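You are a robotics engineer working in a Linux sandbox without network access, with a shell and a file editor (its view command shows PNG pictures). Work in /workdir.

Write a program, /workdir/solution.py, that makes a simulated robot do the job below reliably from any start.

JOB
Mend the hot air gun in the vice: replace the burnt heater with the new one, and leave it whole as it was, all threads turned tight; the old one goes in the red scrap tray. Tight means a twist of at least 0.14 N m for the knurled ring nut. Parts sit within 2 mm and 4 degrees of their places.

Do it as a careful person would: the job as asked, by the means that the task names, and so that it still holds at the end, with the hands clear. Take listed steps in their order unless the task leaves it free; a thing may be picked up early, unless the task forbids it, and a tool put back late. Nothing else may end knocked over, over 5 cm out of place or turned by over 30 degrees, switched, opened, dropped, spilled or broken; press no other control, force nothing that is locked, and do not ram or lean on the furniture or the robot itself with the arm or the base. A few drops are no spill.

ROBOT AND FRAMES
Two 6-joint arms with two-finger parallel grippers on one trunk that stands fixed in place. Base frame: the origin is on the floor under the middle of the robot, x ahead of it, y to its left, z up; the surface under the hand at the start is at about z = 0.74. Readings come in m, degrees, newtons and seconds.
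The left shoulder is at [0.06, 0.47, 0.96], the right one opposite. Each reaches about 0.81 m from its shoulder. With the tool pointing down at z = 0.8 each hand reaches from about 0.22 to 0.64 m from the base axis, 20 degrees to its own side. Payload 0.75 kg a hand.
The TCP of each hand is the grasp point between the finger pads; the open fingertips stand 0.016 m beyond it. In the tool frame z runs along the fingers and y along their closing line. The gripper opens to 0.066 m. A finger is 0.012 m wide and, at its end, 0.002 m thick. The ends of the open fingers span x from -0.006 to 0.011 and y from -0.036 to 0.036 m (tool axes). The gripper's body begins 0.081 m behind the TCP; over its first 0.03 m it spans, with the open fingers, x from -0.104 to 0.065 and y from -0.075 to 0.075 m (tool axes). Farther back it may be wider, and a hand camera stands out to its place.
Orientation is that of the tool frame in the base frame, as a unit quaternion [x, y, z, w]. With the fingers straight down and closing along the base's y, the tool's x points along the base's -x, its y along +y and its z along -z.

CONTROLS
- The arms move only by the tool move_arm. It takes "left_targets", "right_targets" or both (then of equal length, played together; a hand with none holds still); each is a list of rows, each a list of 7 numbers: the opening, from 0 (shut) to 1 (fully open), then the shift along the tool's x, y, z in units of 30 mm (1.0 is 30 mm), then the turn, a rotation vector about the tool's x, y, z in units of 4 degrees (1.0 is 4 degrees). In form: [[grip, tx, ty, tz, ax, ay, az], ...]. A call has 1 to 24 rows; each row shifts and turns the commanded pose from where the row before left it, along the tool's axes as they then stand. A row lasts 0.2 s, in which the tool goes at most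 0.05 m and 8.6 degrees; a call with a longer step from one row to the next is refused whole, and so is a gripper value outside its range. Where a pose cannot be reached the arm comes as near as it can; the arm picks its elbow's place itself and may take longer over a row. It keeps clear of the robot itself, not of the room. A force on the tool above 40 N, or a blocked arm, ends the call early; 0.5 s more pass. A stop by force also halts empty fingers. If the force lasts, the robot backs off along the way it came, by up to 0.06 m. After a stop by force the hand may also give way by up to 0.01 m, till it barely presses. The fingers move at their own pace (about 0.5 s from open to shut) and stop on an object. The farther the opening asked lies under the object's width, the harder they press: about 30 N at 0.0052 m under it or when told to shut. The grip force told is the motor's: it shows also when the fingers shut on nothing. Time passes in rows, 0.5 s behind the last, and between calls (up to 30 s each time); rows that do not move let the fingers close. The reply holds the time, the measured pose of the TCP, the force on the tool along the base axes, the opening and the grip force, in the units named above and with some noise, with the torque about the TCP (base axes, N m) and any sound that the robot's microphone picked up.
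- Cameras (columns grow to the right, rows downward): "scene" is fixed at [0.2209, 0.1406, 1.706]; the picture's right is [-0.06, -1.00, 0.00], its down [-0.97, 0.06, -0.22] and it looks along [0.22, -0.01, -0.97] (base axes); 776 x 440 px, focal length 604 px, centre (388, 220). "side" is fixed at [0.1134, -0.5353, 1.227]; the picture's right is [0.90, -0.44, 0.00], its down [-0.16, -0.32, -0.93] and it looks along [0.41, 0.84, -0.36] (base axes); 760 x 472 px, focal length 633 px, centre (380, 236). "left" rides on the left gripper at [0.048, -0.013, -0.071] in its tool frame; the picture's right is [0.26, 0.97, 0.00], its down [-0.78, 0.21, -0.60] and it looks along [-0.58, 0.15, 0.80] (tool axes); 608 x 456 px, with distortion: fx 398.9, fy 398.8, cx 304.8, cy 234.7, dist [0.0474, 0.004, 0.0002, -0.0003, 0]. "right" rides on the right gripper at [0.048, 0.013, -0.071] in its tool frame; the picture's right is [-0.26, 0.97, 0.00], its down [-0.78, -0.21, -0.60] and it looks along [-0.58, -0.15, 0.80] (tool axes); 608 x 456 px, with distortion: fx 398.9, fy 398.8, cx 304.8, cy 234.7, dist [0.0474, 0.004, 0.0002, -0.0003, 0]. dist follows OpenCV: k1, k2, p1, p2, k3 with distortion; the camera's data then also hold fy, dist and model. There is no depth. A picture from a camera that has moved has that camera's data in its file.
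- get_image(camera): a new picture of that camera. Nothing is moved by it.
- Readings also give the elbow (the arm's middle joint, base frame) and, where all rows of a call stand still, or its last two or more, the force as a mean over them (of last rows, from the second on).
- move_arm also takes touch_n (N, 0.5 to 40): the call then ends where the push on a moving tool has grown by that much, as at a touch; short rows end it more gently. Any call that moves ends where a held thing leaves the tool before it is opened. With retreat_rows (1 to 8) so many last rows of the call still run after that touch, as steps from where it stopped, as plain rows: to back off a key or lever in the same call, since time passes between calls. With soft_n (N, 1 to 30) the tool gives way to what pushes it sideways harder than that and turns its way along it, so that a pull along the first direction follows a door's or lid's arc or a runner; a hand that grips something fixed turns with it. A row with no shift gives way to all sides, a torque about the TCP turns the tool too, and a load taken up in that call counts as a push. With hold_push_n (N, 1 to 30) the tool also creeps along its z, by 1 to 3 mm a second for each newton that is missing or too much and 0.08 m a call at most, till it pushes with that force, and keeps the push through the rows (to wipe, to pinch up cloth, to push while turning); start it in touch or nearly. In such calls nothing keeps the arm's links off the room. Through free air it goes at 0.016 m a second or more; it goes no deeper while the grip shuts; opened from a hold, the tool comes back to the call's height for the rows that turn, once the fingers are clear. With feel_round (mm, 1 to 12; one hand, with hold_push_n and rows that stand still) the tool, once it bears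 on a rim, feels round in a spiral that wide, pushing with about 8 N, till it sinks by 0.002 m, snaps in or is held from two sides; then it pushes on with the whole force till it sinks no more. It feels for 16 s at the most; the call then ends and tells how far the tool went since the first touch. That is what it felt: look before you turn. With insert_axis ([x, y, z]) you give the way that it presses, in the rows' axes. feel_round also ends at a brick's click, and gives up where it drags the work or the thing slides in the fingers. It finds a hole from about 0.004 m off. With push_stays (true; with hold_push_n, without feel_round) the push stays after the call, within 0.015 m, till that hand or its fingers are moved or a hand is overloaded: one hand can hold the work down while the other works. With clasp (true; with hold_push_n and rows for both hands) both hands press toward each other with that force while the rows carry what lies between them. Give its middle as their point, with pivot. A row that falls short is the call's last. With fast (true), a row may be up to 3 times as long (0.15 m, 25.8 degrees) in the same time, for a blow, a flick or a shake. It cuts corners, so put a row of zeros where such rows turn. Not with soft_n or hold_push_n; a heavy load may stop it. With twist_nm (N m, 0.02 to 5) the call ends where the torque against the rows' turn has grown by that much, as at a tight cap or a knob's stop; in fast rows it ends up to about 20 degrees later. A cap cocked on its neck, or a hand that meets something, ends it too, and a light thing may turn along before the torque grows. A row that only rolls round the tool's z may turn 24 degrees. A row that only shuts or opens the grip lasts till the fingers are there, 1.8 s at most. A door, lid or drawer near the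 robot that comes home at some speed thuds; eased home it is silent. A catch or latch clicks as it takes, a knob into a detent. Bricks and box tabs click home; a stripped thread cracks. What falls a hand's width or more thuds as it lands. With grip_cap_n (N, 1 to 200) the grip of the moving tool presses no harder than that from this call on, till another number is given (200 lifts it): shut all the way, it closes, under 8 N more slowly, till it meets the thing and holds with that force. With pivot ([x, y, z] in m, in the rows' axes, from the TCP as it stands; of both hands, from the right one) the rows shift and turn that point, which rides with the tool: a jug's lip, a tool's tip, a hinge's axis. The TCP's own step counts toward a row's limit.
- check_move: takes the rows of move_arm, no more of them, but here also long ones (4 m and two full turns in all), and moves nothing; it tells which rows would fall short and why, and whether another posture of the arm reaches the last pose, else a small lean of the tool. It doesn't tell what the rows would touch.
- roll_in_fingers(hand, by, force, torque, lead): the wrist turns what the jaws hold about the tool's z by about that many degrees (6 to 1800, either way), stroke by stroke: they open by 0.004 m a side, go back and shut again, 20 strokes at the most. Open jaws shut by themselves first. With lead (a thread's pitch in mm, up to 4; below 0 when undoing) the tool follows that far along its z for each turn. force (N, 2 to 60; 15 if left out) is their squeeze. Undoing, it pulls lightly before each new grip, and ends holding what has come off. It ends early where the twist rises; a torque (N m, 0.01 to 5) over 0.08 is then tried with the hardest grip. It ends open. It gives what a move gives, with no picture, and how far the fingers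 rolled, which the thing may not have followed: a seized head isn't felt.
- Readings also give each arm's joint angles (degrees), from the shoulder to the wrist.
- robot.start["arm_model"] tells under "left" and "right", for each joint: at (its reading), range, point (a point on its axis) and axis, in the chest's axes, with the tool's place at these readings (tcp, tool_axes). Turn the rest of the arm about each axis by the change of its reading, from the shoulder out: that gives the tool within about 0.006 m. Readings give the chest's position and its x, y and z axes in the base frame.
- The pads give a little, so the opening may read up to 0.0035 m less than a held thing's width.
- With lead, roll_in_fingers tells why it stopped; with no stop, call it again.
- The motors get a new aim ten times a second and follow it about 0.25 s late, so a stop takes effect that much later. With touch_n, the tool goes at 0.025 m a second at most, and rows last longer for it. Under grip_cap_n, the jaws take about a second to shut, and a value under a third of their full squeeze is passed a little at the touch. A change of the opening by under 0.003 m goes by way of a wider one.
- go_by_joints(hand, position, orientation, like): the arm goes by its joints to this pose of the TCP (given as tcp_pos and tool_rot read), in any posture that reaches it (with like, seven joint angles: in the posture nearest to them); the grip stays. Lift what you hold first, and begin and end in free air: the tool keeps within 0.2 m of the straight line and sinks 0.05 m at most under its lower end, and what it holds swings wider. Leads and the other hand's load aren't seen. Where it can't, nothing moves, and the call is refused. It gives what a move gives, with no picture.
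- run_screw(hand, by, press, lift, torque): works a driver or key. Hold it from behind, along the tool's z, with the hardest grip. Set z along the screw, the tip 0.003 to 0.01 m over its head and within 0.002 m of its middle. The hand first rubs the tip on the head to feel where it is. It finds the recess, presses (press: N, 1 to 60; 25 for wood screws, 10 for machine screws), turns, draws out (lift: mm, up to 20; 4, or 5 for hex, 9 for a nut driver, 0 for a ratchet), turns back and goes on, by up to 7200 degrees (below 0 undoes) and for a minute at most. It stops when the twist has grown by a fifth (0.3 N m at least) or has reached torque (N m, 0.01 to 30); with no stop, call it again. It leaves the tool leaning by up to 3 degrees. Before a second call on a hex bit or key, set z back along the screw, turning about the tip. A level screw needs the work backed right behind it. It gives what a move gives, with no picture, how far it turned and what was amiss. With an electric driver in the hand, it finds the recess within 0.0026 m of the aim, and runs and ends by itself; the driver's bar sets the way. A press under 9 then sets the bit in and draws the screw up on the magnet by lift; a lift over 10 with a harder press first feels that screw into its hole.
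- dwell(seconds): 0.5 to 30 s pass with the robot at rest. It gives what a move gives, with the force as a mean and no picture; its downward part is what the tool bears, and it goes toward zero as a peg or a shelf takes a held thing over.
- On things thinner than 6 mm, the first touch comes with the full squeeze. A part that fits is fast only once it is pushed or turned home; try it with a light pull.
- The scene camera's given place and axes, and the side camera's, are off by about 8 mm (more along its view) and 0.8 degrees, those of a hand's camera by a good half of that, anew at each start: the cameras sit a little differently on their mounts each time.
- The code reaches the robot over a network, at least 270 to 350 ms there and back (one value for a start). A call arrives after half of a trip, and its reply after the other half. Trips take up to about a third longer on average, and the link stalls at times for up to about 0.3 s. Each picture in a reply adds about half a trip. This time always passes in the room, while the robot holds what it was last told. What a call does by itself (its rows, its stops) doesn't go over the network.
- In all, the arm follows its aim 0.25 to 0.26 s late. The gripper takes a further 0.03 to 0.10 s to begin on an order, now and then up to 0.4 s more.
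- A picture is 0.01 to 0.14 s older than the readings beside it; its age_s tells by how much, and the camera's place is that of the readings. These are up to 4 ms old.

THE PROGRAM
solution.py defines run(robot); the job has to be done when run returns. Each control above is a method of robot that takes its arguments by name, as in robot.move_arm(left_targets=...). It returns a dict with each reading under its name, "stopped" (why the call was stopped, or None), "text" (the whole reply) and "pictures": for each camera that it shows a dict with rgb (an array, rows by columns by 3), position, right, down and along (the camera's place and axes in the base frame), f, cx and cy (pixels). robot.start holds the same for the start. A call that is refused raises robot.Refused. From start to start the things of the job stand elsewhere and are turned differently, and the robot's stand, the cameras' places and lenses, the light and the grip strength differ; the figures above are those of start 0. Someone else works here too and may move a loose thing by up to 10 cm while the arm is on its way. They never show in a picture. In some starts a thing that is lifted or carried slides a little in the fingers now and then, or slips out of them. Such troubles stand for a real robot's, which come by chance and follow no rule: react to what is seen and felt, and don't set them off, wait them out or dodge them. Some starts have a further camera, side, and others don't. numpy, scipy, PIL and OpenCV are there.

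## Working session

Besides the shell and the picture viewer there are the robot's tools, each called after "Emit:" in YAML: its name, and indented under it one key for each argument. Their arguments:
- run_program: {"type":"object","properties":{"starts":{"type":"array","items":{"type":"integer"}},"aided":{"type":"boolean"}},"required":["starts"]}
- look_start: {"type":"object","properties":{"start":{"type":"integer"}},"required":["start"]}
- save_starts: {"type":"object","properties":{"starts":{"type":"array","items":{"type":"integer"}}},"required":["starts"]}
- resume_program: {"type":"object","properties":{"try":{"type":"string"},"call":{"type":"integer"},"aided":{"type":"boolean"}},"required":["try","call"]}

Start 0 reads:
clock: 0.0
left_tcp_pos: [0.3828, 0.326, 1.0833]
left_tool_rot: [0.001, 1.0, 0.003, -0.004]
left_wrist_force: [0.3, -0.1, 0.6]
left_wrist_torque: [0.01, 0.02, 0.0]
left_finger_gap: 0.0659
left_grasp_force: 0.2
left_joint angles: [24.1, -0.5, 0.0, 86.2, 0.0, 95.0, 23.9]
left_elbow: [0.1121, 0.447, 1.261]
right_tcp_pos: [0.2841, -0.0573, 1.0529]
right_tool_rot: [-0.001, 1.0, -0.005, -0.003]
right_wrist_force: [-0.5, -0.9, -0.7]
right_wrist_torque: [-0.01, 0.0, 0.0]
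right_finger_gap: 0.0659
right_grasp_force: 0.1
right_joint angles: [61.5, 23.7, 0.0, 58.3, 0.0, 98.7, 61.4]
right_elbow: [0.144, -0.3161, 1.2109]
chest position: [-0.0001, 0.0002, 0.96]
chest axes: [[1.0, 0.0, 0.0], [0.0, 1.0, 0.0], [0.0, 0.0, 1.0]]
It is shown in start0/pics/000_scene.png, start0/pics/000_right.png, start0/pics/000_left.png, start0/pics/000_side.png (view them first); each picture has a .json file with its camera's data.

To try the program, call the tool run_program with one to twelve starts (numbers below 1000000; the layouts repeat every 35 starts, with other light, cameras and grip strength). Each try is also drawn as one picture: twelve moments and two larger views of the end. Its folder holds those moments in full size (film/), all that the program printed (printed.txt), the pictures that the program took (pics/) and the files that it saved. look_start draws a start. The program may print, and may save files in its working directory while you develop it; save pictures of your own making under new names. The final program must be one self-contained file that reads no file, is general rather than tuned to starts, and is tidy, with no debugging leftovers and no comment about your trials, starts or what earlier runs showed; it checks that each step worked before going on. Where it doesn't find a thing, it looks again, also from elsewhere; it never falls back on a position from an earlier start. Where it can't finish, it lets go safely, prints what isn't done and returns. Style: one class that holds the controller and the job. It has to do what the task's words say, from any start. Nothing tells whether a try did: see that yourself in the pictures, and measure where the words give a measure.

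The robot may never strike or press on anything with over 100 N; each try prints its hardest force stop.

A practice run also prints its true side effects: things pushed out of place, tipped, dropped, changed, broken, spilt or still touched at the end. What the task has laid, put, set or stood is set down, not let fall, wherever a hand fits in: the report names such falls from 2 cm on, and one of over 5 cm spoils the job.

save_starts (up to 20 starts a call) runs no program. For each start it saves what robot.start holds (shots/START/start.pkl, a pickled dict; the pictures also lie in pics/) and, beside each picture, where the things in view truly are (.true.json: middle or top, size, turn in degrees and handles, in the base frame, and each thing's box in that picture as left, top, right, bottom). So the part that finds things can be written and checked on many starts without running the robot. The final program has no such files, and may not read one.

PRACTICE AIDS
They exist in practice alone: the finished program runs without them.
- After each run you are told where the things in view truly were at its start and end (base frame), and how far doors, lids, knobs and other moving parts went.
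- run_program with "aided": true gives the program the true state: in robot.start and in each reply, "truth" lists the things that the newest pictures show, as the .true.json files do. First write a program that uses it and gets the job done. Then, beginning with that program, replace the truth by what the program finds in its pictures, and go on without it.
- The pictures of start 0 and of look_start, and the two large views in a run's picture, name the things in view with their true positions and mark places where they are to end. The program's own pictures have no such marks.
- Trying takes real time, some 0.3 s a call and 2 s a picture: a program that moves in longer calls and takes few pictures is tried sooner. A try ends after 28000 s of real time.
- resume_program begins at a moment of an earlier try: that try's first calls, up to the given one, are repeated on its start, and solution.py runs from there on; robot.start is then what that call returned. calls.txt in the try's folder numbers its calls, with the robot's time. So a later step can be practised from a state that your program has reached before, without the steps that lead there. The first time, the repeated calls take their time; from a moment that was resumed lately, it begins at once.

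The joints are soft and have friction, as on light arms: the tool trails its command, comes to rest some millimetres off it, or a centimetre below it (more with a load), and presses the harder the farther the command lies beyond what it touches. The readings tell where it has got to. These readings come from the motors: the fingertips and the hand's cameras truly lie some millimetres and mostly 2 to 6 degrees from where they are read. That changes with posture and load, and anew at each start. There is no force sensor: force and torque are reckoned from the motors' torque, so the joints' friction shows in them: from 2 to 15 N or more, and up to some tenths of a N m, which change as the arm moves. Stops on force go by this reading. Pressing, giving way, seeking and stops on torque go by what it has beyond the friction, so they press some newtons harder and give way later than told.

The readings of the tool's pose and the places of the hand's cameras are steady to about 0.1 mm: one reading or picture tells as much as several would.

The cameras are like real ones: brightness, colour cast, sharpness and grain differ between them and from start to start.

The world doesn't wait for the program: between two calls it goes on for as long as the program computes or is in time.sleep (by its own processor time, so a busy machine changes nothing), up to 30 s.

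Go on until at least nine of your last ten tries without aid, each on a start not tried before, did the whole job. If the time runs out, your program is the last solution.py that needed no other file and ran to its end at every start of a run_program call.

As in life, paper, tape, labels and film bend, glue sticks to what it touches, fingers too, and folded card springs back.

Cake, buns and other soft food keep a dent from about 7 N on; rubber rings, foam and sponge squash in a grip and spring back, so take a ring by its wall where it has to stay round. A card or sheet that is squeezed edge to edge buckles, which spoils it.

```bash
cd /workdir; ls -laR . | head -100; nproc; free -g; python3 -c "import cv2, scipy, numpy; print(cv2.__version__, scipy.__version__, numpy.__version__)"; cat start0/pics/*.json
```

```text
.:
total 16
drwxr-xr-x  4 agent agent 4096 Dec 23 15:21 .
drwxr-xr-x 22 root  root  4096 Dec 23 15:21 ..
drwxr-xr-x  2 agent agent 4096 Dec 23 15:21 pics
drwxr-xr-x  3 agent agent 4096 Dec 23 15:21 start0

./pics:
total 8
drwxr-xr-x 2 agent agent 4096 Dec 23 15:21 .
drwxr-xr-x 4 agent agent 4096 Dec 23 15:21 ..

./start0:
total 12
drwxr-xr-x 3 agent agent 4096 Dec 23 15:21 .
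drwxr-xr-x 4 agent agent 4096 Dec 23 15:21 ..
drwxr-xr-x 2 agent agent 4096 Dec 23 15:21 pics

./start0/pics:
total 1716
drwxr-xr-x 2 agent agent   4096 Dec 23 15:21 .
drwxr-xr-x 3 agent agent   4096 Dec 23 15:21 ..
-rw-r--r-- 1 agent agent    271 Jan  1  1970 000_left.json
-rw-r--r-- 1 agent agent 354517 Jan  1  1970 000_left.png
-rw-r--r-- 1 agent agent    278 Jan  1  1970 000_right.json
-rw-r--r-- 1 agent agent 386967 Jan  1  1970 000_right.png
-rw-r--r-- 1 agent agent    196 Jan  1  1970 000_scene.json
-rw-r--r-- 1 agent agent 495596 Jan  1  1970 000_scene.png
-rw-r--r-- 1 agent agent    198 Jan  1  1970 000_side.json
-rw-r--r-- 1 agent agent 489647 Jan  1  1970 000_side.png
2
               total        used        free      shared  buff/cache   available
Mem:               3           0           3           0           0           3
Swap:              0           0           0
4.12.0 1.16.1 2.3.5
{"position": [0.3356, 0.3136, 1.1547], "right": [-0.2559, 0.9667, 0.007], "down": [0.7807, 0.2025, 0.5911], "along": [0.57, 0.1567, -0.8065], "f": 398.9, "cx": 304.8, "cy": 234.7, "fy": 398.8, "dist": [0.0474, 0.004, 0.0002, -0.0003, 0], "model": "radial", "age_s": 0.02}{"position": [0.2367, -0.0436, 1.1239], "right": [0.2533, 0.9673, -0.0125], "down": [0.7793, -0.1964, 0.5951], "along": [0.5732, -0.1605, -0.8035], "f": 398.9, "cx": 304.8, "cy": 234.7, "fy": 398.8, "dist": [0.0474, 0.004, 0.0002, -0.0003, 0], "model": "radial", "age_s": 0.044}{"position": [0.2209, 0.1406, 1.706], "right": [-0.0631, -0.998, 0.0], "down": [-0.973, 0.0615, -0.2226], "along": [0.2222, -0.0141, -0.9749], "f": 604.4, "cx": 388.0, "cy": 220.0, "age_s": 0.116}{"position": [0.1134, -0.5353, 1.227], "right": [0.8961, -0.4439, 0.0], "down": [-0.1592, -0.3213, -0.9335], "along": [0.4143, 0.8365, -0.3586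], "f": 632.6, "cx": 380.0, "cy": 236.0, "age_s": 0.067}
```

View /workdir/start0/pics/000_scene.png

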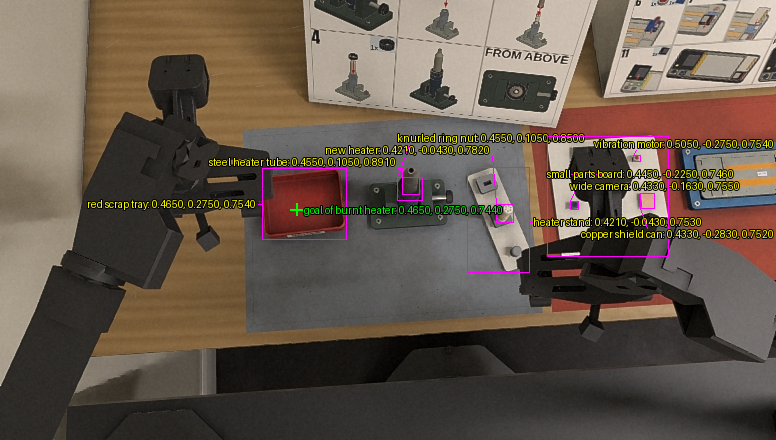

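View /workdir/start0/pics/000_right.png

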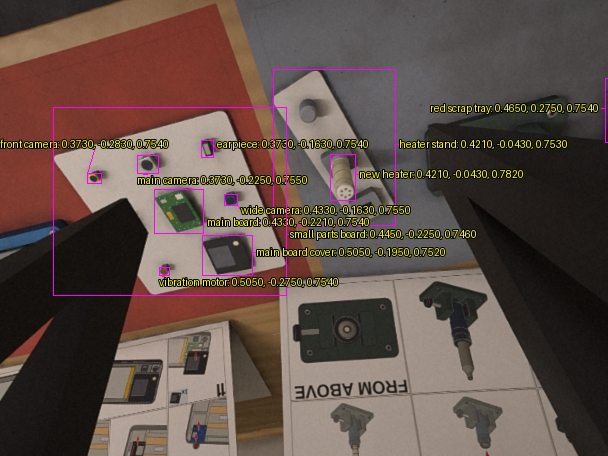

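View /workdir/start0/pics/000_left.png

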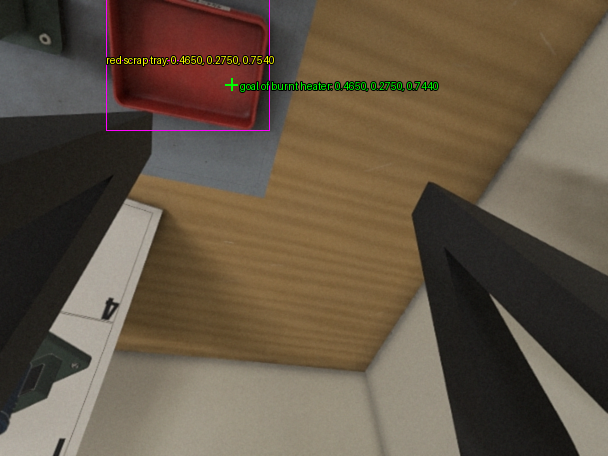

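View /workdir/start0/pics/000_side.png

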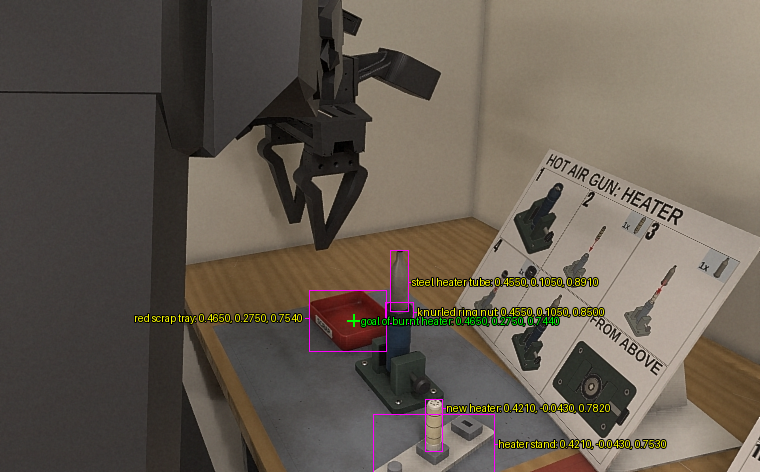

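Emit:
save_starts:
  starts: [0,1,2,3,4,5,6,7,8,9,10,11,12,13,14,15,16,17,18,19]

```text
shots/0: start.pkl, pics/000_scene.true.json, pics/000_right.true.json, pics/000_left.true.json, pics/000_side.true.json
shots/1: start.pkl, pics/000_scene.true.json, pics/000_right.true.json, pics/000_left.true.json, pics/000_side.true.json
shots/2: start.pkl, pics/000_scene.true.json, pics/000_right.true.json, pics/000_left.true.json, pics/000_side.true.json
shots/3: start.pkl, pics/000_scene.true.json, pics/000_right.true.json, pics/000_left.true.json, pics/000_side.true.json
shots/4: start.pkl, pics/000_scene.true.json, pics/000_right.true.json, pics/000_left.true.json, pics/000_side.true.json
shots/5: start.pkl, pics/000_scene.true.json, pics/000_right.true.json, pics/000_left.true.json, pics/000_side.true.json
shots/6: start.pkl, pics/000_scene.true.json, pics/000_right.true.json, pics/000_left.true.json, pics/000_side.true.json
shots/7: start.pkl, pics/000_scene.true.json, pics/000_right.true.json, pics/000_left.true.json, pics/000_side.true.json
shots/8: start.pkl, pics/000_scene.true.json, pics/000_right.true.json, pics/000_left.true.json, pics/000_side.true.json
shots/9: start.pkl, pics/000_scene.true.json, pics/000_right.true.json, pics/000_left.true.json, pics/000_side.true.json
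shots/10: start.pkl, pics/000_scene.true.json, pics/000_right.true.json, pics/000_left.true.json, pics/000_side.true.json
shots/11: start.pkl, pics/000_scene.true.json, pics/000_right.true.json, pics/000_left.true.json, pics/000_side.true.json
shots/12: start.pkl, pics/000_scene.true.json, pics/000_right.true.json, pics/000_left.true.json, pics/000_side.true.json
shots/13: start.pkl, pics/000_scene.true.json, pics/000_right.true.json, pics/000_left.true.json, pics/000_side.true.json
shots/14: start.pkl, pics/000_scene.true.json, pics/000_right.true.json, pics/000_left.true.json, pics/000_side.true.json
shots/15: start.pkl, pics/000_scene.true.json, pics/000_right.true.json, pics/000_left.true.json, pics/000_side.true.json
shots/16: start.pkl, pics/000_scene.true.json, pics/000_right.true.json, pics/000_left.true.json, pics/000_side.true.json
shots/17: start.pkl, pics/000_scene.true.json, pics/000_right.true.json, pics/000_left.true.json, pics/000_side.true.json
shots/18: start.pkl, pics/000_scene.true.json, pics/000_right.true.json, pics/000_left.true.json, pics/000_side.true.json
shots/19: start.pkl, pics/000_scene.true.json, pics/000_right.true.json, pics/000_left.true.json, pics/000_side.true.json
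```

Emit:
save_starts:
  starts: [20,21,22,23,24,25,26,27,28,29,30,31,32,33,34]

```text
shots/20: start.pkl, pics/000_scene.true.json, pics/000_right.true.json, pics/000_left.true.json, pics/000_side.true.json
shots/21: start.pkl, pics/000_scene.true.json, pics/000_right.true.json, pics/000_left.true.json, pics/000_side.true.json
shots/22: start.pkl, pics/000_scene.true.json, pics/000_right.true.json, pics/000_left.true.json, pics/000_side.true.json
shots/23: start.pkl, pics/000_scene.true.json, pics/000_right.true.json, pics/000_left.true.json, pics/000_side.true.json
shots/24: start.pkl, pics/000_scene.true.json, pics/000_right.true.json, pics/000_left.true.json, pics/000_side.true.json
shots/25: start.pkl, pics/000_scene.true.json, pics/000_right.true.json, pics/000_left.true.json, pics/000_side.true.json
shots/26: start.pkl, pics/000_scene.true.json, pics/000_right.true.json, pics/000_left.true.json, pics/000_side.true.json
shots/27: start.pkl, pics/000_scene.true.json, pics/000_right.true.json, pics/000_left.true.json, pics/000_side.true.json
shots/28: start.pkl, pics/000_scene.true.json, pics/000_right.true.json, pics/000_left.true.json, pics/000_side.true.json
shots/29: start.pkl, pics/000_scene.true.json, pics/000_right.true.json, pics/000_left.true.json, pics/000_side.true.json
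shots/30: start.pkl, pics/000_scene.true.json, pics/000_right.true.json, pics/000_left.true.json, pics/000_side.true.json
shots/31: start.pkl, pics/000_scene.true.json, pics/000_right.true.json, pics/000_left.true.json, pics/000_side.true.json
shots/32: start.pkl, pics/000_scene.true.json, pics/000_right.true.json, pics/000_left.true.json, pics/000_side.true.json
shots/33: start.pkl, pics/000_scene.true.json, pics/000_right.true.json, pics/000_left.true.json, pics/000_side.true.json
shots/34: start.pkl, pics/000_scene.true.json, pics/000_right.true.json, pics/000_left.true.json, pics/000_side.true.json
```

```bash
cd /workdir; ls shots/0/pics; cat shots/0/pics/*.true.json; python3 -c "
import pickle
s=pickle.load(open('shots/0/start.pkl','rb'))
for k,v in s.items():
    if k=='pictures':
        for c,p in v.items(): print(c,{a:(b if a!='rgb' else b.shape) for a,b in p.items()})
    else: print(k,':',v)
"
```

```text
000_left.json
000_left.png
000_left.true.json
000_right.json
000_right.png
000_right.true.json
000_scene.json
000_scene.png
000_scene.true.json
000_side.json
000_side.png
000_side.true.json
{"time_s": 0.0, "things": [{"name": "steel heater tube", "centre": [0.455, 0.105, 0.891], "size": [0.027, 0.027, 0.086], "yaw": -90.0, "tilt": 0, "foot_top_z": [0.848, 0.934]}, {"name": "new heater", "centre": [0.421, -0.043, 0.782], "size": [0.018, 0.018, 0.066], "yaw": -74.0, "tilt": 0, "foot_top_z": [0.748, 0.815]}, {"name": "knurled ring nut", "centre": [0.455, 0.105, 0.85], "size": [0.036, 0.036, 0.015], "yaw": -90.0, "tilt": 0, "foot_top_z": [0.842, 0.857]}, {"name": "scrap", "top": [0.465, 0.275, 0.744], "size": [0.124, 0.094], "yaw": -87.0}, {"name": "earpiece", "centre": [0.373, -0.163, 0.754], "size": [0.007, 0.015, 0.004], "yaw": -95.0, "tilt": 0, "foot_top_z":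 [0.752, 0.756]}, {"name": "heater stand", "centre": [0.421, -0.043, 0.753], "size": [0.05, 0.17, 0.026], "yaw": -74.0, "tilt": 0, "foot_top_z": [0.74, 0.766]}, {"name": "red scrap tray", "centre": [0.465, 0.275, 0.754], "size": [0.13, 0.1, 0.028], "yaw": -87.0, "tilt": 0, "foot_top_z": [0.74, 0.768], "box": [106, -4, 269, 130]}, {"name": "wide camera", "centre": [0.433, -0.163, 0.755], "size": [0.011, 0.011, 0.005], "yaw": -98.0, "tilt": 0, "foot_top_z": [0.752, 0.757]}, {"name": "main camera", "centre": [0.373, -0.225, 0.755], "size": [0.014, 0.014, 0.005], "yaw": -84.0, "tilt": 0, "foot_top_z": [0.752, 0.757]}, {"name": "main board", "centre": [0.433, -0.221, 0.754], "size": [0.032, 0.047, 0.003], "yaw": -87.0, "tilt": 0, "foot_top_z": [0.752, 0.755]}, {"name": "front camera", "centre": [0.373, -0.283, 0.754], "size": [0.008, 0.008, 0.004], "yaw": -86.0, "tilt": 0, "foot_top_z": [0.752, 0.756]}, {"name": "small parts board", "centre": [0.445, -0.225, 0.746], "size": [0.18, 0.2, 0.012], "yaw": -90.0, "tilt": 0, "foot_top_z": [0.74, 0.752]}, {"name": "main board cover", "centre": [0.505, -0.195, 0.752], "size": [0.044, 0.051, 0.003], "yaw": -93.0, "tilt": 0, "foot_top_z": [0.75, 0.753]}, {"name": "copper shield can", "centre": [0.433, -0.283, 0.752], "size": [0.02, 0.025, 0.002], "yaw": -94.0, "tilt": 0, "foot_top_z": [0.751, 0.753]}, {"name": "vibration motor", "centre": [0.505, -0.275, 0.754], "size": [0.01, 0.01, 0.004], "yaw": -90.0, "tilt": 0, "foot_top_z": [0.752, 0.756]}]}{"time_s": 0.0, "things": [{"name": "steel heater tube", "centre": [0.455, 0.105, 0.891], "size": [0.027, 0.027, 0.086], "yaw": -90.0, "tilt": 0, "foot_top_z": [0.848, 0.934]}, {"name": "new heater", "centre": [0.421, -0.043, 0.782], "size": [0.018, 0.018, 0.066], "yaw": -74.0, "tilt": 0, "foot_top_z":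 [0.748, 0.815], "box": [330, 154, 355, 200]}, {"name": "knurled ring nut", "centre": [0.455, 0.105, 0.85], "size": [0.036, 0.036, 0.015], "yaw": -90.0, "tilt": 0, "foot_top_z": [0.842, 0.857]}, {"name": "scrap", "top": [0.465, 0.275, 0.744], "size": [0.124, 0.094], "yaw": -87.0}, {"name": "earpiece", "centre": [0.373, -0.163, 0.754], "size": [0.007, 0.015, 0.004], "yaw": -95.0, "tilt": 0, "foot_top_z": [0.752, 0.756], "box": [201, 140, 213, 157]}, {"name": "heater stand", "centre": [0.421, -0.043, 0.753], "size": [0.05, 0.17, 0.026], "yaw": -74.0, "tilt": 0, "foot_top_z": [0.74, 0.766], "box": [273, 69, 395, 225]}, {"name": "red scrap tray", "centre": [0.465, 0.275, 0.754], "size": [0.13, 0.1, 0.028], "yaw": -87.0, "tilt": 0, "foot_top_z": [0.74, 0.768], "box": [605, 78, 627, 142]}, {"name": "wide camera", "centre": [0.433, -0.163, 0.755], "size": [0.011, 0.011, 0.005], "yaw": -98.0, "tilt": 0, "foot_top_z": [0.752, 0.757], "box": [224, 194, 237, 205]}, {"name": "main camera", "centre": [0.373, -0.225, 0.755], "size": [0.014, 0.014, 0.005], "yaw": -84.0, "tilt": 0, "foot_top_z": [0.752, 0.757], "box": [137, 155, 158, 173]}, {"name": "main board", "centre": [0.433, -0.221, 0.754], "size": [0.032, 0.047, 0.003], "yaw": -87.0, "tilt": 0, "foot_top_z": [0.752, 0.755], "box": [154, 189, 203, 233]}, {"name": "front camera", "centre": [0.373, -0.283, 0.754], "size": [0.008, 0.008, 0.004], "yaw": -86.0, "tilt": 0, "foot_top_z": [0.752, 0.756], "box": [87, 173, 101, 183]}, {"name": "small parts board", "centre": [0.445, -0.225, 0.746], "size": [0.18, 0.2, 0.012], "yaw": -90.0, "tilt": 0, "foot_top_z": [0.74, 0.752], "box": [53, 107, 286, 295]}, {"name": "main board cover", "centre": [0.505, -0.195, 0.752], "size": [0.044, 0.051, 0.003], "yaw": -93.0, "tilt": 0, "foot_top_z": [0.75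, 0.753], "box": [202, 235, 252, 275]}, {"name": "copper shield can", "centre": [0.433, -0.283, 0.752], "size": [0.02, 0.025, 0.002], "yaw": -94.0, "tilt": 0, "foot_top_z": [0.751, 0.753]}, {"name": "vibration motor", "centre": [0.505, -0.275, 0.754], "size": [0.01, 0.01, 0.004], "yaw": -90.0, "tilt": 0, "foot_top_z": [0.752, 0.756], "box": [159, 267, 169, 275]}]}{"time_s": 0.0, "things": [{"name": "steel heater tube", "centre": [0.455, 0.105, 0.891], "size": [0.027, 0.027, 0.086], "yaw": -90.0, "tilt": 0, "foot_top_z": [0.848, 0.934], "box": [402, 167, 419, 194]}, {"name": "new heater", "centre": [0.421, -0.043, 0.782], "size": [0.018, 0.018, 0.066], "yaw": -74.0, "tilt": 0, "foot_top_z": [0.748, 0.815], "box": [496, 204, 513, 222]}, {"name": "knurled ring nut", "centre": [0.455, 0.105, 0.85], "size": [0.036, 0.036, 0.015], "yaw": -90.0, "tilt": 0, "foot_top_z": [0.842, 0.857], "box": [397, 177, 422, 200]}, {"name": "scrap", "top": [0.465, 0.275, 0.744], "size": [0.124, 0.094], "yaw": -87.0}, {"name": "earpiece", "centre": [0.373, -0.163, 0.754], "size": [0.007, 0.015, 0.004], "yaw": -95.0, "tilt": 0, "foot_top_z": [0.752, 0.756]}, {"name": "heater stand", "centre": [0.421, -0.043, 0.753], "size": [0.05, 0.17, 0.026], "yaw": -74.0, "tilt": 0, "foot_top_z": [0.74, 0.766], "box": [467, 167, 529, 272]}, {"name": "red scrap tray", "centre": [0.465, 0.275, 0.754], "size": [0.13, 0.1, 0.028], "yaw": -87.0, "tilt": 0, "foot_top_z": [0.74, 0.768], "box": [262, 168, 346, 239]}, {"name": "wide camera", "centre": [0.433, -0.163, 0.755], "size": [0.011, 0.011, 0.005], "yaw": -98.0, "tilt": 0, "foot_top_z": [0.752, 0.757], "box": [570, 201, 578, 209]}, {"name": "main camera", "centre": [0.373, -0.225, 0.755], "size": [0.014, 0.014, 0.005], "yaw": -84.0, "tilt": 0, "foot_top_z": [0.752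, 0.757]}, {"name": "main board", "centre": [0.433, -0.221, 0.754], "size": [0.032, 0.047, 0.003], "yaw": -87.0, "tilt": 0, "foot_top_z": [0.752, 0.755]}, {"name": "front camera", "centre": [0.373, -0.283, 0.754], "size": [0.008, 0.008, 0.004], "yaw": -86.0, "tilt": 0, "foot_top_z": [0.752, 0.756]}, {"name": "small parts board", "centre": [0.445, -0.225, 0.746], "size": [0.18, 0.2, 0.012], "yaw": -90.0, "tilt": 0, "foot_top_z": [0.74, 0.752], "box": [547, 136, 668, 256]}, {"name": "main board cover", "centre": [0.505, -0.195, 0.752], "size": [0.044, 0.051, 0.003], "yaw": -93.0, "tilt": 0, "foot_top_z": [0.75, 0.753]}, {"name": "copper shield can", "centre": [0.433, -0.283, 0.752], "size": [0.02, 0.025, 0.002], "yaw": -94.0, "tilt": 0, "foot_top_z": [0.751, 0.753], "box": [640, 193, 654, 208]}, {"name": "vibration motor", "centre": [0.505, -0.275, 0.754], "size": [0.01, 0.01, 0.004], "yaw": -90.0, "tilt": 0, "foot_top_z": [0.752, 0.756], "box": [633, 155, 640, 161]}]}{"time_s": 0.0, "things": [{"name": "steel heater tube", "centre": [0.455, 0.105, 0.891], "size": [0.027, 0.027, 0.086], "yaw": -90.0, "tilt": 0, "foot_top_z": [0.848, 0.934], "box": [390, 250, 408, 311]}, {"name": "new heater", "centre": [0.421, -0.043, 0.782], "size": [0.018, 0.018, 0.066], "yaw": -74.0, "tilt": 0, "foot_top_z": [0.748, 0.815], "box": [425, 399, 442, 451]}, {"name": "knurled ring nut", "centre": [0.455, 0.105, 0.85], "size": [0.036, 0.036, 0.015], "yaw": -90.0, "tilt": 0, "foot_top_z": [0.842, 0.857], "box": [385, 302, 413, 323]}, {"name": "scrap", "top": [0.465, 0.275, 0.744], "size": [0.124, 0.094], "yaw": -87.0}, {"name": "earpiece", "centre": [0.373, -0.163, 0.754], "size": [0.007, 0.015, 0.004], "yaw": -95.0, "tilt": 0, "foot_top_z": [0.752, 0.756]}, {"name": "heater stand", "centre":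 [0.421, -0.043, 0.753], "size": [0.05, 0.17, 0.026], "yaw": -74.0, "tilt": 0, "foot_top_z": [0.74, 0.766], "box": [373, 414, 494, 472]}, {"name": "red scrap tray", "centre": [0.465, 0.275, 0.754], "size": [0.13, 0.1, 0.028], "yaw": -87.0, "tilt": 0, "foot_top_z": [0.74, 0.768], "box": [309, 290, 386, 351]}, {"name": "wide camera", "centre": [0.433, -0.163, 0.755], "size": [0.011, 0.011, 0.005], "yaw": -98.0, "tilt": 0, "foot_top_z": [0.752, 0.757]}, {"name": "main camera", "centre": [0.373, -0.225, 0.755], "size": [0.014, 0.014, 0.005], "yaw": -84.0, "tilt": 0, "foot_top_z": [0.752, 0.757]}, {"name": "main board", "centre": [0.433, -0.221, 0.754], "size": [0.032, 0.047, 0.003], "yaw": -87.0, "tilt": 0, "foot_top_z": [0.752, 0.755]}, {"name": "front camera", "centre": [0.373, -0.283, 0.754], "size": [0.008, 0.008, 0.004], "yaw": -86.0, "tilt": 0, "foot_top_z": [0.752, 0.756]}, {"name": "small parts board", "centre": [0.445, -0.225, 0.746], "size": [0.18, 0.2, 0.012], "yaw": -90.0, "tilt": 0, "foot_top_z": [0.74, 0.752]}, {"name": "main board cover", "centre": [0.505, -0.195, 0.752], "size": [0.044, 0.051, 0.003], "yaw": -93.0, "tilt": 0, "foot_top_z": [0.75, 0.753]}, {"name": "copper shield can", "centre": [0.433, -0.283, 0.752], "size": [0.02, 0.025, 0.002], "yaw": -94.0, "tilt": 0, "foot_top_z": [0.751, 0.753]}, {"name": "vibration motor", "centre": [0.505, -0.275, 0.754], "size": [0.01, 0.01, 0.004], "yaw": -90.0, "tilt": 0, "foot_top_z": [0.752, 0.756]}]}stopped : None
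text : clock: 0.0
left_tcp_pos: [0.3828, 0.326, 1.0833]
left_tool_rot: [0.001, 1.0, 0.003, -0.004]
left_wrist_force: [0.3, -0.1, 0.6]
left_wrist_torque: [0.01, 0.02, 0.0]
left_finger_gap: 0.0659
left_grasp_force: 0.2
left_joint angles: [24.1, -0.5, 0.0, 86.2, 0.0, 95.0, 23.9]
left_elbow: [0.1121, 0.447, 1.261]
right_tcp_pos: [0.2841, -0.0573, 1.0529]
right_tool_rot: [-0.001, 1.0, -0.005, -0.003]
right_wrist_force: [-0.5, -0.9, -0.7]
right_wrist_torque: [-0.01, 0.0, 0.0]
right_finger_gap: 0.0659
right_grasp_force: 0.1
right_joint angles: [61.5, 23.7, 0.0, 58.3, 0.0, 98.7, 61.4]
right_elbow: [0.144, -0.3161, 1.2109]
chest position: [-0.0001, 0.0002, 0.96]
chest axes: [[1.0, 0.0, 0.0], [0.0, 1.0, 0.0], [0.0, 0.0, 1.0]]
clock : 0.0
left_tcp_pos : [0.3828, 0.326, 1.0833]
left_tool_rot : [0.001, 1.0, 0.003, -0.004]
left_wrist_force : [0.3, -0.1, 0.6]
left_wrist_torque : [0.01, 0.02, 0.0]
left_finger_gap : 0.0659
left_grasp_force : 0.2
left_joint angles : [24.1, -0.5, 0.0, 86.2, 0.0, 95.0, 23.9]
left_elbow : [0.1121, 0.447, 1.261]
right_tcp_pos : [0.2841, -0.0573, 1.0529]
right_tool_rot : [-0.001, 1.0, -0.005, -0.003]
right_wrist_force : [-0.5, -0.9, -0.7]
right_wrist_torque : [-0.01, 0.0, 0.0]
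right_finger_gap : 0.0659
right_grasp_force : 0.1
right_joint angles : [61.5, 23.7, 0.0, 58.3, 0.0, 98.7, 61.4]
right_elbow : [0.144, -0.3161, 1.2109]
chest position : [-0.0001, 0.0002, 0.96]
chest axes : [[1.0, 0.0, 0.0], [0.0, 1.0, 0.0], [0.0, 0.0, 1.0]]
scene {'position': array([0.2209, 0.1406, 1.706 ]), 'right': array([-0.0631, -0.998 ,  0.    ]), 'down': array([-0.973 ,  0.0615, -0.2226]), 'along': array([ 0.2222, -0.0141, -0.9749]), 'f': 604.4, 'cx': 388.0, 'cy': 220.0, 'age_s': 0.116, 'rgb': (440, 776, 3)}
right {'position': array([ 0.2367, -0.0436,  1.1239]), 'right': array([ 0.2533,  0.9673, -0.0125]), 'down': array([ 0.7793, -0.1964,  0.5951]), 'along': array([ 0.5732, -0.1605, -0.8035]), 'f': 398.9, 'cx': 304.8, 'cy': 234.7, 'fy': 398.8, 'dist': array([ 0.0474,  0.004 ,  0.0002, -0.0003,  0.    ]), 'model': 'radial', 'age_s': 0.044, 'rgb': (456, 608, 3)}
left {'position': array([0.3356, 0.3136, 1.1547]), 'right': array([-0.2559,  0.9667,  0.007 ]), 'down': array([0.7807, 0.2025, 0.5911]), 'along': array([ 0.57  ,  0.1567, -0.8065]), 'f': 398.9, 'cx': 304.8, 'cy': 234.7, 'fy': 398.8, 'dist': array([ 0.0474,  0.004 ,  0.0002, -0.0003,  0.    ]), 'model': 'radial', 'age_s': 0.02, 'rgb': (456, 608, 3)}
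side {'position': array([ 0.1134, -0.5353,  1.227 ]), 'right': array([ 0.8961, -0.4439,  0.    ]), 'down': array([-0.1592, -0.3213, -0.9335]), 'along': array([ 0.4143,  0.8365, -0.3586]), 'f': 632.6, 'cx': 380.0, 'cy': 236.0, 'age_s': 0.067, 'rgb': (472, 760, 3)}
arm_model : {'left': {'at': [24.07, -0.55, 0.0, 86.23, -0.02, 94.97, 23.94], 'range': [[-175.0, 175.0], [-104.0, 70.0], [0.0, 0.0], [2.0, 178.0], [-175.0, 175.0], [-105.0, 126.0], [-175.0, 175.0]], 'point': [[0.06, 0.47, -0.048], [0.06, 0.47, 0.0], [0.06, 0.47, 0.0], [0.1117, 0.4469, 0.3006], [0.2938, 0.3656, 0.3156], [0.3849, 0.3249, 0.3231], [0.3838, 0.3254, 0.2184]], 'axis': [[0.0, 0.0, -1.0], [0.4078, 0.9131, 0.0], [0.0, 0.0, 0.0], [0.4078, 0.9131, 0.0], [-0.9105, 0.4066, -0.0753], [0.4078, 0.9131, 0.0004], [0.0103, -0.005, 0.9999]], 'slides': [False, False, False, False, False, False, False], 'tcp': [0.3829, 0.3259, 0.1234], 'tool_axes': [[-1.0, 0.0014, 0.0095], [0.0014, 1.0, 0.005], [-0.0095, 0.005, -0.9999]]}, 'right': {'at': [61.49, 23.73, 0.0, 58.28, 0.03, 98.74, 61.38], 'range': [[-175.0, 175.0], [-104.0, 70.0], [0.0, 0.0], [2.0, 178.0], [-175.0, 175.0], [-105.0, 126.0], [-175.0, 175.0]], 'point': [[0.06, -0.47, -0.0481], [0.06, -0.47, 0.0], [0.06, -0.47, 0.0], [0.1436, -0.316, 0.2507], [0.2382, -0.142, 0.2785], [0.2854, -0.0549, 0.2924], [0.2847, -0.0561, 0.1876]], 'axis': [[0.0, 0.0, 1.0], [-0.8787, 0.4773, 0.0], [0.0, 0.0, 0.0], [-0.8787, 0.4773, 0.0], [0.4726, 0.8702, 0.139], [-0.8788, 0.4772, 0.0004], [-0.0066, -0.0113, -0.9999]], 'slides': [False, False, False, False, False, False, False], 'tcp': [0.2842, -0.0572, 0.0927], 'tool_axes': [[-1.0, -0.0013, 0.0058], [-0.0013, 0.9999, -0.0112], [-0.0058, -0.0113, -0.9999]]}}
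```

```bash
cd /workdir; cat > tab.py <<'E'
import json,pickle,glob
for i in range(35):
    t=json.load(open(f'shots/{i}/pics/000_scene.true.json'))['things']
    d={x['name']:x for x in t}
    s=pickle.load(open(f'shots/{i}/start.pkl','rb'))
    o=f'{i:2d} '
    for n in ['steel heater tube','new heater','heater stand','red scrap tray']:
        x=d.get(n)
        o+= f"{n[:6]} {x['centre']} {x['yaw']:.0f} | " if x else f'{n} none |'
    print(o, s['left_tcp_pos'], s['right_tcp_pos'], list(s['pictures'])[3:], s['pictures']['scene']['position'])
    #print([k for k in d])
E
python3 tab.py
python3 -c "
from PIL import Image
ims=[Image.open(f'/workdir/shots/{i}/pics/000_scene.png') for i in range(35)]
print([im.size for im in ims])
for k in range(3):
    W=Image.new('RGB',(640*3,360*4))
    for j,im in enumerate(ims[k*12:k*12+12]):
        W.paste(im.resize((640,360)),((j%3)*640,(j//3)*360))
    W.save(f'/workdir/pics/scenes{k}.png')
im=Image.open('/workdir/shots/0/pics/000_side.png').crop((340,130,760,472)).resize((1680,1368),Image.LANCZOS).save('/workdir/pics/z.png')
"
```

```text
 0 steel  [0.455, 0.105, 0.891] -90 | new he [0.421, -0.043, 0.782] -74 | heater [0.421, -0.043, 0.753] -74 | red sc [0.465, 0.275, 0.754] -87 |  [0.3828, 0.326, 1.0833] [0.2841, -0.0573, 1.0529] ['side'] [0.2209 0.1406 1.706 ]
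 1 steel  [0.505, 0.155, 0.891] -90 | new he [0.46, -0.002, 0.782] -75 | heater [0.46, -0.002, 0.753] -75 | red sc [0.515, 0.325, 0.754] -87 |  [0.3688, 0.2797, 1.0543] [0.3471, -0.07, 1.0276] ['side'] [0.2317 0.0389 1.7422]
 2 steel  [0.405, 0.155, 0.891] -90 | new he [0.412, 0.004, 0.782] -90 | heater [0.412, 0.004, 0.753] -90 | red sc [0.415, 0.325, 0.754] -87 |  [0.3574, 0.4036, 1.0749] [0.2896, -0.0067, 1.0275] ['side'] [0.1199 0.2668 1.7004]
 3 steel  [0.455, 0.105, 0.891] -90 | new he [0.446, -0.063, 0.782] -89 | heater [0.446, -0.063, 0.753] -89 | red sc [0.465, 0.275, 0.754] -87 |  [0.2988, 0.191, 1.101] [0.2795, -0.0764, 1.0879] ['side'] [ 0.2062 -0.0581  1.6595]
 4 steel  [0.405, 0.155, 0.891] -90 | new he [0.382, 0.01, 0.782] -124 | heater [0.382, 0.01, 0.753] -124 | red sc [0.415, 0.325, 0.754] -87 |  [0.3551, 0.2952, 1.0869] [0.2895, 0.0173, 1.0272] ['side'] [0.0477 0.1111 1.6955]
 5 steel  [0.505, 0.155, 0.891] -90 | new he [0.47, 0.02, 0.782] -115 | heater [0.47, 0.02, 0.753] -115 | red sc [0.515, 0.325, 0.754] -87 |  [0.3296, 0.3246, 1.0748] [0.29, 0.0004, 1.0271] ['side'] [0.2188 0.2297 1.7023]
 6 steel  [0.405, 0.155, 0.891] -90 | new he [0.382, -0.013, 0.782] -71 | heater [0.382, -0.013, 0.753] -71 | red sc [0.415, 0.325, 0.754] -87 |  [0.2871, 0.3043, 1.1608] [0.2894, -0.0031, 1.0273] ['side'] [0.5649 0.1037 1.6954]
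 7 steel  [0.455, 0.105, 0.891] -90 | new he [0.415, -0.047, 0.782] -103 | heater [0.415, -0.047, 0.753] -103 | red sc [0.465, 0.275, 0.754] -87 |  [0.3471, 0.2969, 1.094] [0.3531, -0.0252, 1.0279] ['side'] [0.1772 0.0716 1.7382]
 8 steel  [0.455, 0.105, 0.891] -90 | new he [0.354, -0.021, 0.782] -90 | heater [0.354, -0.021, 0.753] -90 | red sc [0.465, 0.275, 0.754] -87 |  [0.324, 0.2645, 1.1148] [0.2893, -0.0198, 1.0594] ['side'] [0.2036 0.221  1.7462]
 9 steel  [0.455, 0.105, 0.891] -90 | new he [0.406, -0.074, 0.782] -87 | heater [0.406, -0.074, 0.753] -87 | red sc [0.465, 0.275, 0.754] -87 |  [0.3007, 0.1872, 1.0788] [0.2833, -0.0634, 1.0832] ['side'] [ 0.1627 -0.131   1.7199]
10 steel  [0.405, 0.105, 0.891] -90 | new he [0.325, -0.03, 0.782] -124 | heater [0.325, -0.03, 0.753] -124 | red sc [0.415, 0.275, 0.754] -87 |  [0.2927, 0.1997, 1.1399] [0.3524, -0.0297, 1.0267] ['side'] [ 0.2126 -0.0419  1.6928]
11 steel  [0.455, 0.105, 0.891] -90 | new he [0.498, -0.026, 0.782] -91 | heater [0.498, -0.026, 0.753] -91 | red sc [0.465, 0.275, 0.754] -87 |  [0.3728, 0.3087, 1.0745] [0.3445, -0.0837, 1.0287] ['side'] [ 0.2154 -0.0757  1.6786]
12 steel  [0.405, 0.105, 0.891] -90 | new he [0.312, -0.032, 0.782] -124 | heater [0.312, -0.032, 0.753] -124 | red sc [0.415, 0.275, 0.754] -87 |  [0.3892, 0.3279, 1.0762] [0.3502, -0.0535, 1.0281] ['side'] [0.2067 0.0744 1.7809]
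13 steel  [0.455, 0.105, 0.891] -90 | new he [0.448, -0.049, 0.782] -85 | heater [0.448, -0.049, 0.753] -85 | red sc [0.465, 0.275, 0.754] -87 |  [0.2836, 0.2131, 1.1186] [0.2882, -0.0349, 1.0784] ['side'] [0.1908 0.0668 1.7388]
14 steel  [0.505, 0.105, 0.891] -90 | new he [0.477, -0.049, 0.782] -89 | heater [0.477, -0.049, 0.753] -89 | red scrap tray none | [0.279, 0.2195, 1.1594] [0.3414, -0.0928, 1.0278] ['side'] [0.1584 0.0857 1.6596]
15 steel  [0.455, 0.105, 0.891] -90 | new he [0.438, -0.047, 0.782] -58 | heater [0.438, -0.047, 0.753] -58 | red sc [0.465, 0.275, 0.754] -87 |  [0.3866, 0.3428, 1.061] [0.2841, -0.0596, 1.0737] ['side'] [0.364  0.2077 1.7035]
16 steel  [0.455, 0.105, 0.891] -90 | new he [0.357, -0.054, 0.782] -122 | heater [0.357, -0.054, 0.753] -122 | red sc [0.465, 0.275, 0.754] -87 |  [0.3271, 0.261, 1.0911] [0.3533, -0.0259, 1.0264] ['side'] [0.517  0.1548 1.7905]
17 steel  [0.455, 0.105, 0.891] -90 | new he [0.56, -0.063, 0.782] -77 | heater [0.56, -0.063, 0.753] -77 | red sc [0.465, 0.275, 0.754] -87 |  [0.2779, 0.2203, 1.1351] [0.3514, -0.0458, 1.027] ['side'] [0.3484 0.3123 2.0751]
18 steel  [0.405, 0.155, 0.891] -90 | new he [0.357, 0.038, 0.782] -79 | heater [0.357, 0.038, 0.753] -79 | red sc [0.415, 0.325, 0.754] -87 |  [0.31, 0.282, 1.1513] [0.2895, -0.0081, 1.0275] ['side'] [0.092  0.1648 1.6733]
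19 steel  [0.405, 0.105, 0.891] -90 | new he [0.33, 0.001, 0.782] -122 | heater [0.33, 0.001, 0.753] -122 | red sc [0.415, 0.275, 0.754] -87 |  [0.3492, 0.3134, 1.1321] [0.3536, -0.0159, 1.0268] ['side'] [0.2368 0.1479 1.734 ]
20 steel  [0.455, 0.105, 0.891] -90 | new he [0.395, -0.067, 0.782] -79 | heater [0.395, -0.067, 0.753] -79 | red sc [0.465, 0.275, 0.754] -87 |  [0.3223, 0.2669, 1.1204] [0.3422, -0.0889, 1.0284] ['side'] [0.1283 0.1139 1.6773]
21 steel  [0.455, 0.155, 0.891] -90 | new he [0.375, 0.029, 0.782] -91 | heater [0.375, 0.029, 0.753] -91 | red sc [0.465, 0.325, 0.754] -87 |  [0.3647, 0.3192, 1.0838] [0.2899, 0.0105, 1.027] ['side'] [0.1302 0.244  1.7061]
22 steel  [0.405, 0.205, 0.891] -90 | new he [0.375, 0.037, 0.782] -103 | heater [0.375, 0.037, 0.753] -103 | red sc [0.415, 0.375, 0.754] -87 |  [0.2779, 0.3981, 1.1289] [0.2896, -0.0029, 1.0274] ['side'] [0.098  0.2435 1.6828]
23 steel  [0.505, 0.155, 0.891] -90 | new he [0.45, 0.011, 0.782] -69 | heater [0.45, 0.011, 0.753] -69 | red sc [0.515, 0.325, 0.754] -87 |  [0.3311, 0.2561, 1.1156] [0.2897, -0.0055, 1.0267] ['side'] [ 0.3851 -0.1241  1.6949]
24 steel  [0.505, 0.105, 0.891] -90 | new he [0.405, 0.032, 0.782] -112 | heater [0.405, 0.032, 0.753] -112 | red sc [0.515, 0.275, 0.754] -87 |  [0.2919, 0.2011, 1.118] [0.2857, -0.0482, 1.07] ['side'] [ 0.2672 -0.0082  1.7444]
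25 steel  [0.455, 0.105, 0.891] -90 | new he [0.432, -0.039, 0.782] -100 | heater [0.432, -0.039, 0.753] -100 | red sc [0.465, 0.275, 0.754] -87 |  [0.3575, 0.218, 1.0533] [0.3442, -0.0837, 1.0279] ['side'] [0.2737 0.0559 1.7185]
26 steel  [0.505, 0.155, 0.891] -90 | new he [0.439, 0.015, 0.782] -123 | heater [0.439, 0.015, 0.753] -123 | red sc [0.515, 0.325, 0.754] -87 |  [0.2893, 0.2052, 1.1176] [0.2895, -0.0058, 1.0274] ['side'] [0.0237 0.0855 2.0359]
27 steel  [0.455, 0.105, 0.891] -90 | new he [0.44, -0.081, 0.782] -89 | heater [0.44, -0.081, 0.753] -89 | red sc [0.465, 0.275, 0.754] -87 |  [0.2861, 0.2094, 1.1293] [0.28, -0.0757, 1.0671] ['side'] [0.2348 0.2412 1.6785]
28 steel  [0.455, 0.105, 0.891] -90 | new he [0.365, -0.065, 0.782] -81 | heater [0.365, -0.065, 0.753] -81 | red sc [0.465, 0.275, 0.754] -87 |  [0.3041, 0.1819, 1.0897] [0.3431, -0.087, 1.0281] ['side'] [ 0.1968 -0.1334  1.7304]
29 steel  [0.405, 0.105, 0.891] -90 | new he [0.348, -0.009, 0.782] -116 | heater [0.348, -0.009, 0.753] -116 | red sc [0.415, 0.275, 0.754] -87 |  [0.3077, 0.2837, 1.1484] [0.3514, -0.0422, 1.0265] ['side'] [-0.0486  0.0821  2.0085]
30 steel  [0.455, 0.105, 0.891] -90 | new he [0.46, 0.001, 0.782] -98 | heater [0.46, 0.001, 0.753] -98 | red sc [0.465, 0.275, 0.754] -87 |  [0.3093, 0.2817, 1.1592] [0.3447, -0.0782, 1.0282] ['side'] [0.2201 0.0307 1.7102]
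31 steel  [0.455, 0.105, 0.891] -90 | new he [0.476, -0.017, 0.782] -85 | heater [0.476, -0.017, 0.753] -85 | red sc [0.465, 0.275, 0.754] -87 |  [0.2803, 0.2174, 1.1371] [0.2867, -0.0469, 1.0795] ['side'] [0.121  0.0579 2.0327]
32 steel  [0.405, 0.105, 0.891] -90 | new he [0.393, -0.015, 0.782] -69 | heater [0.393, -0.015, 0.753] -69 | red sc [0.415, 0.275, 0.754] -87 |  [0.3022, 0.2904, 1.1433] [0.2895, -0.0211, 1.06] ['side'] [0.1945 0.1682 1.6982]
33 steel  [0.405, 0.105, 0.891] -90 | new he [0.353, -0.026, 0.782] -112 | heater [0.353, -0.026, 0.753] -112 | red sc [0.415, 0.275, 0.754] -87 |  [0.2915, 0.2017, 1.1133] [0.3449, -0.0798, 1.0281] ['side'] [0.1    0.0727 1.7319]
34 steel  [0.455, 0.105, 0.891] -90 | new he [0.372, -0.031, 0.782] -86 | heater [0.372, -0.031, 0.753] -86 | red sc [0.465, 0.275, 0.754] -87 |  [0.344, 0.2874, 1.0811] [0.3513, -0.0479, 1.0276] ['side'] [0.2262 0.0388 1.712 ]
[(776, 440), (776, 440), (776, 440), (776, 440), (776, 440), (776, 440), (776, 440), (776, 440), (776, 440), (776, 440), (776, 440), (776, 440), (776, 440), (776, 440), (776, 440), (776, 440), (776, 440), (776, 440), (776, 440), (776, 440), (776, 440), (776, 440), (776, 440), (776, 440), (776, 440), (776, 440), (776, 440), (776, 440), (776, 440), (776, 440), (776, 440), (776, 440), (776, 440), (776, 440), (776, 440)]
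```

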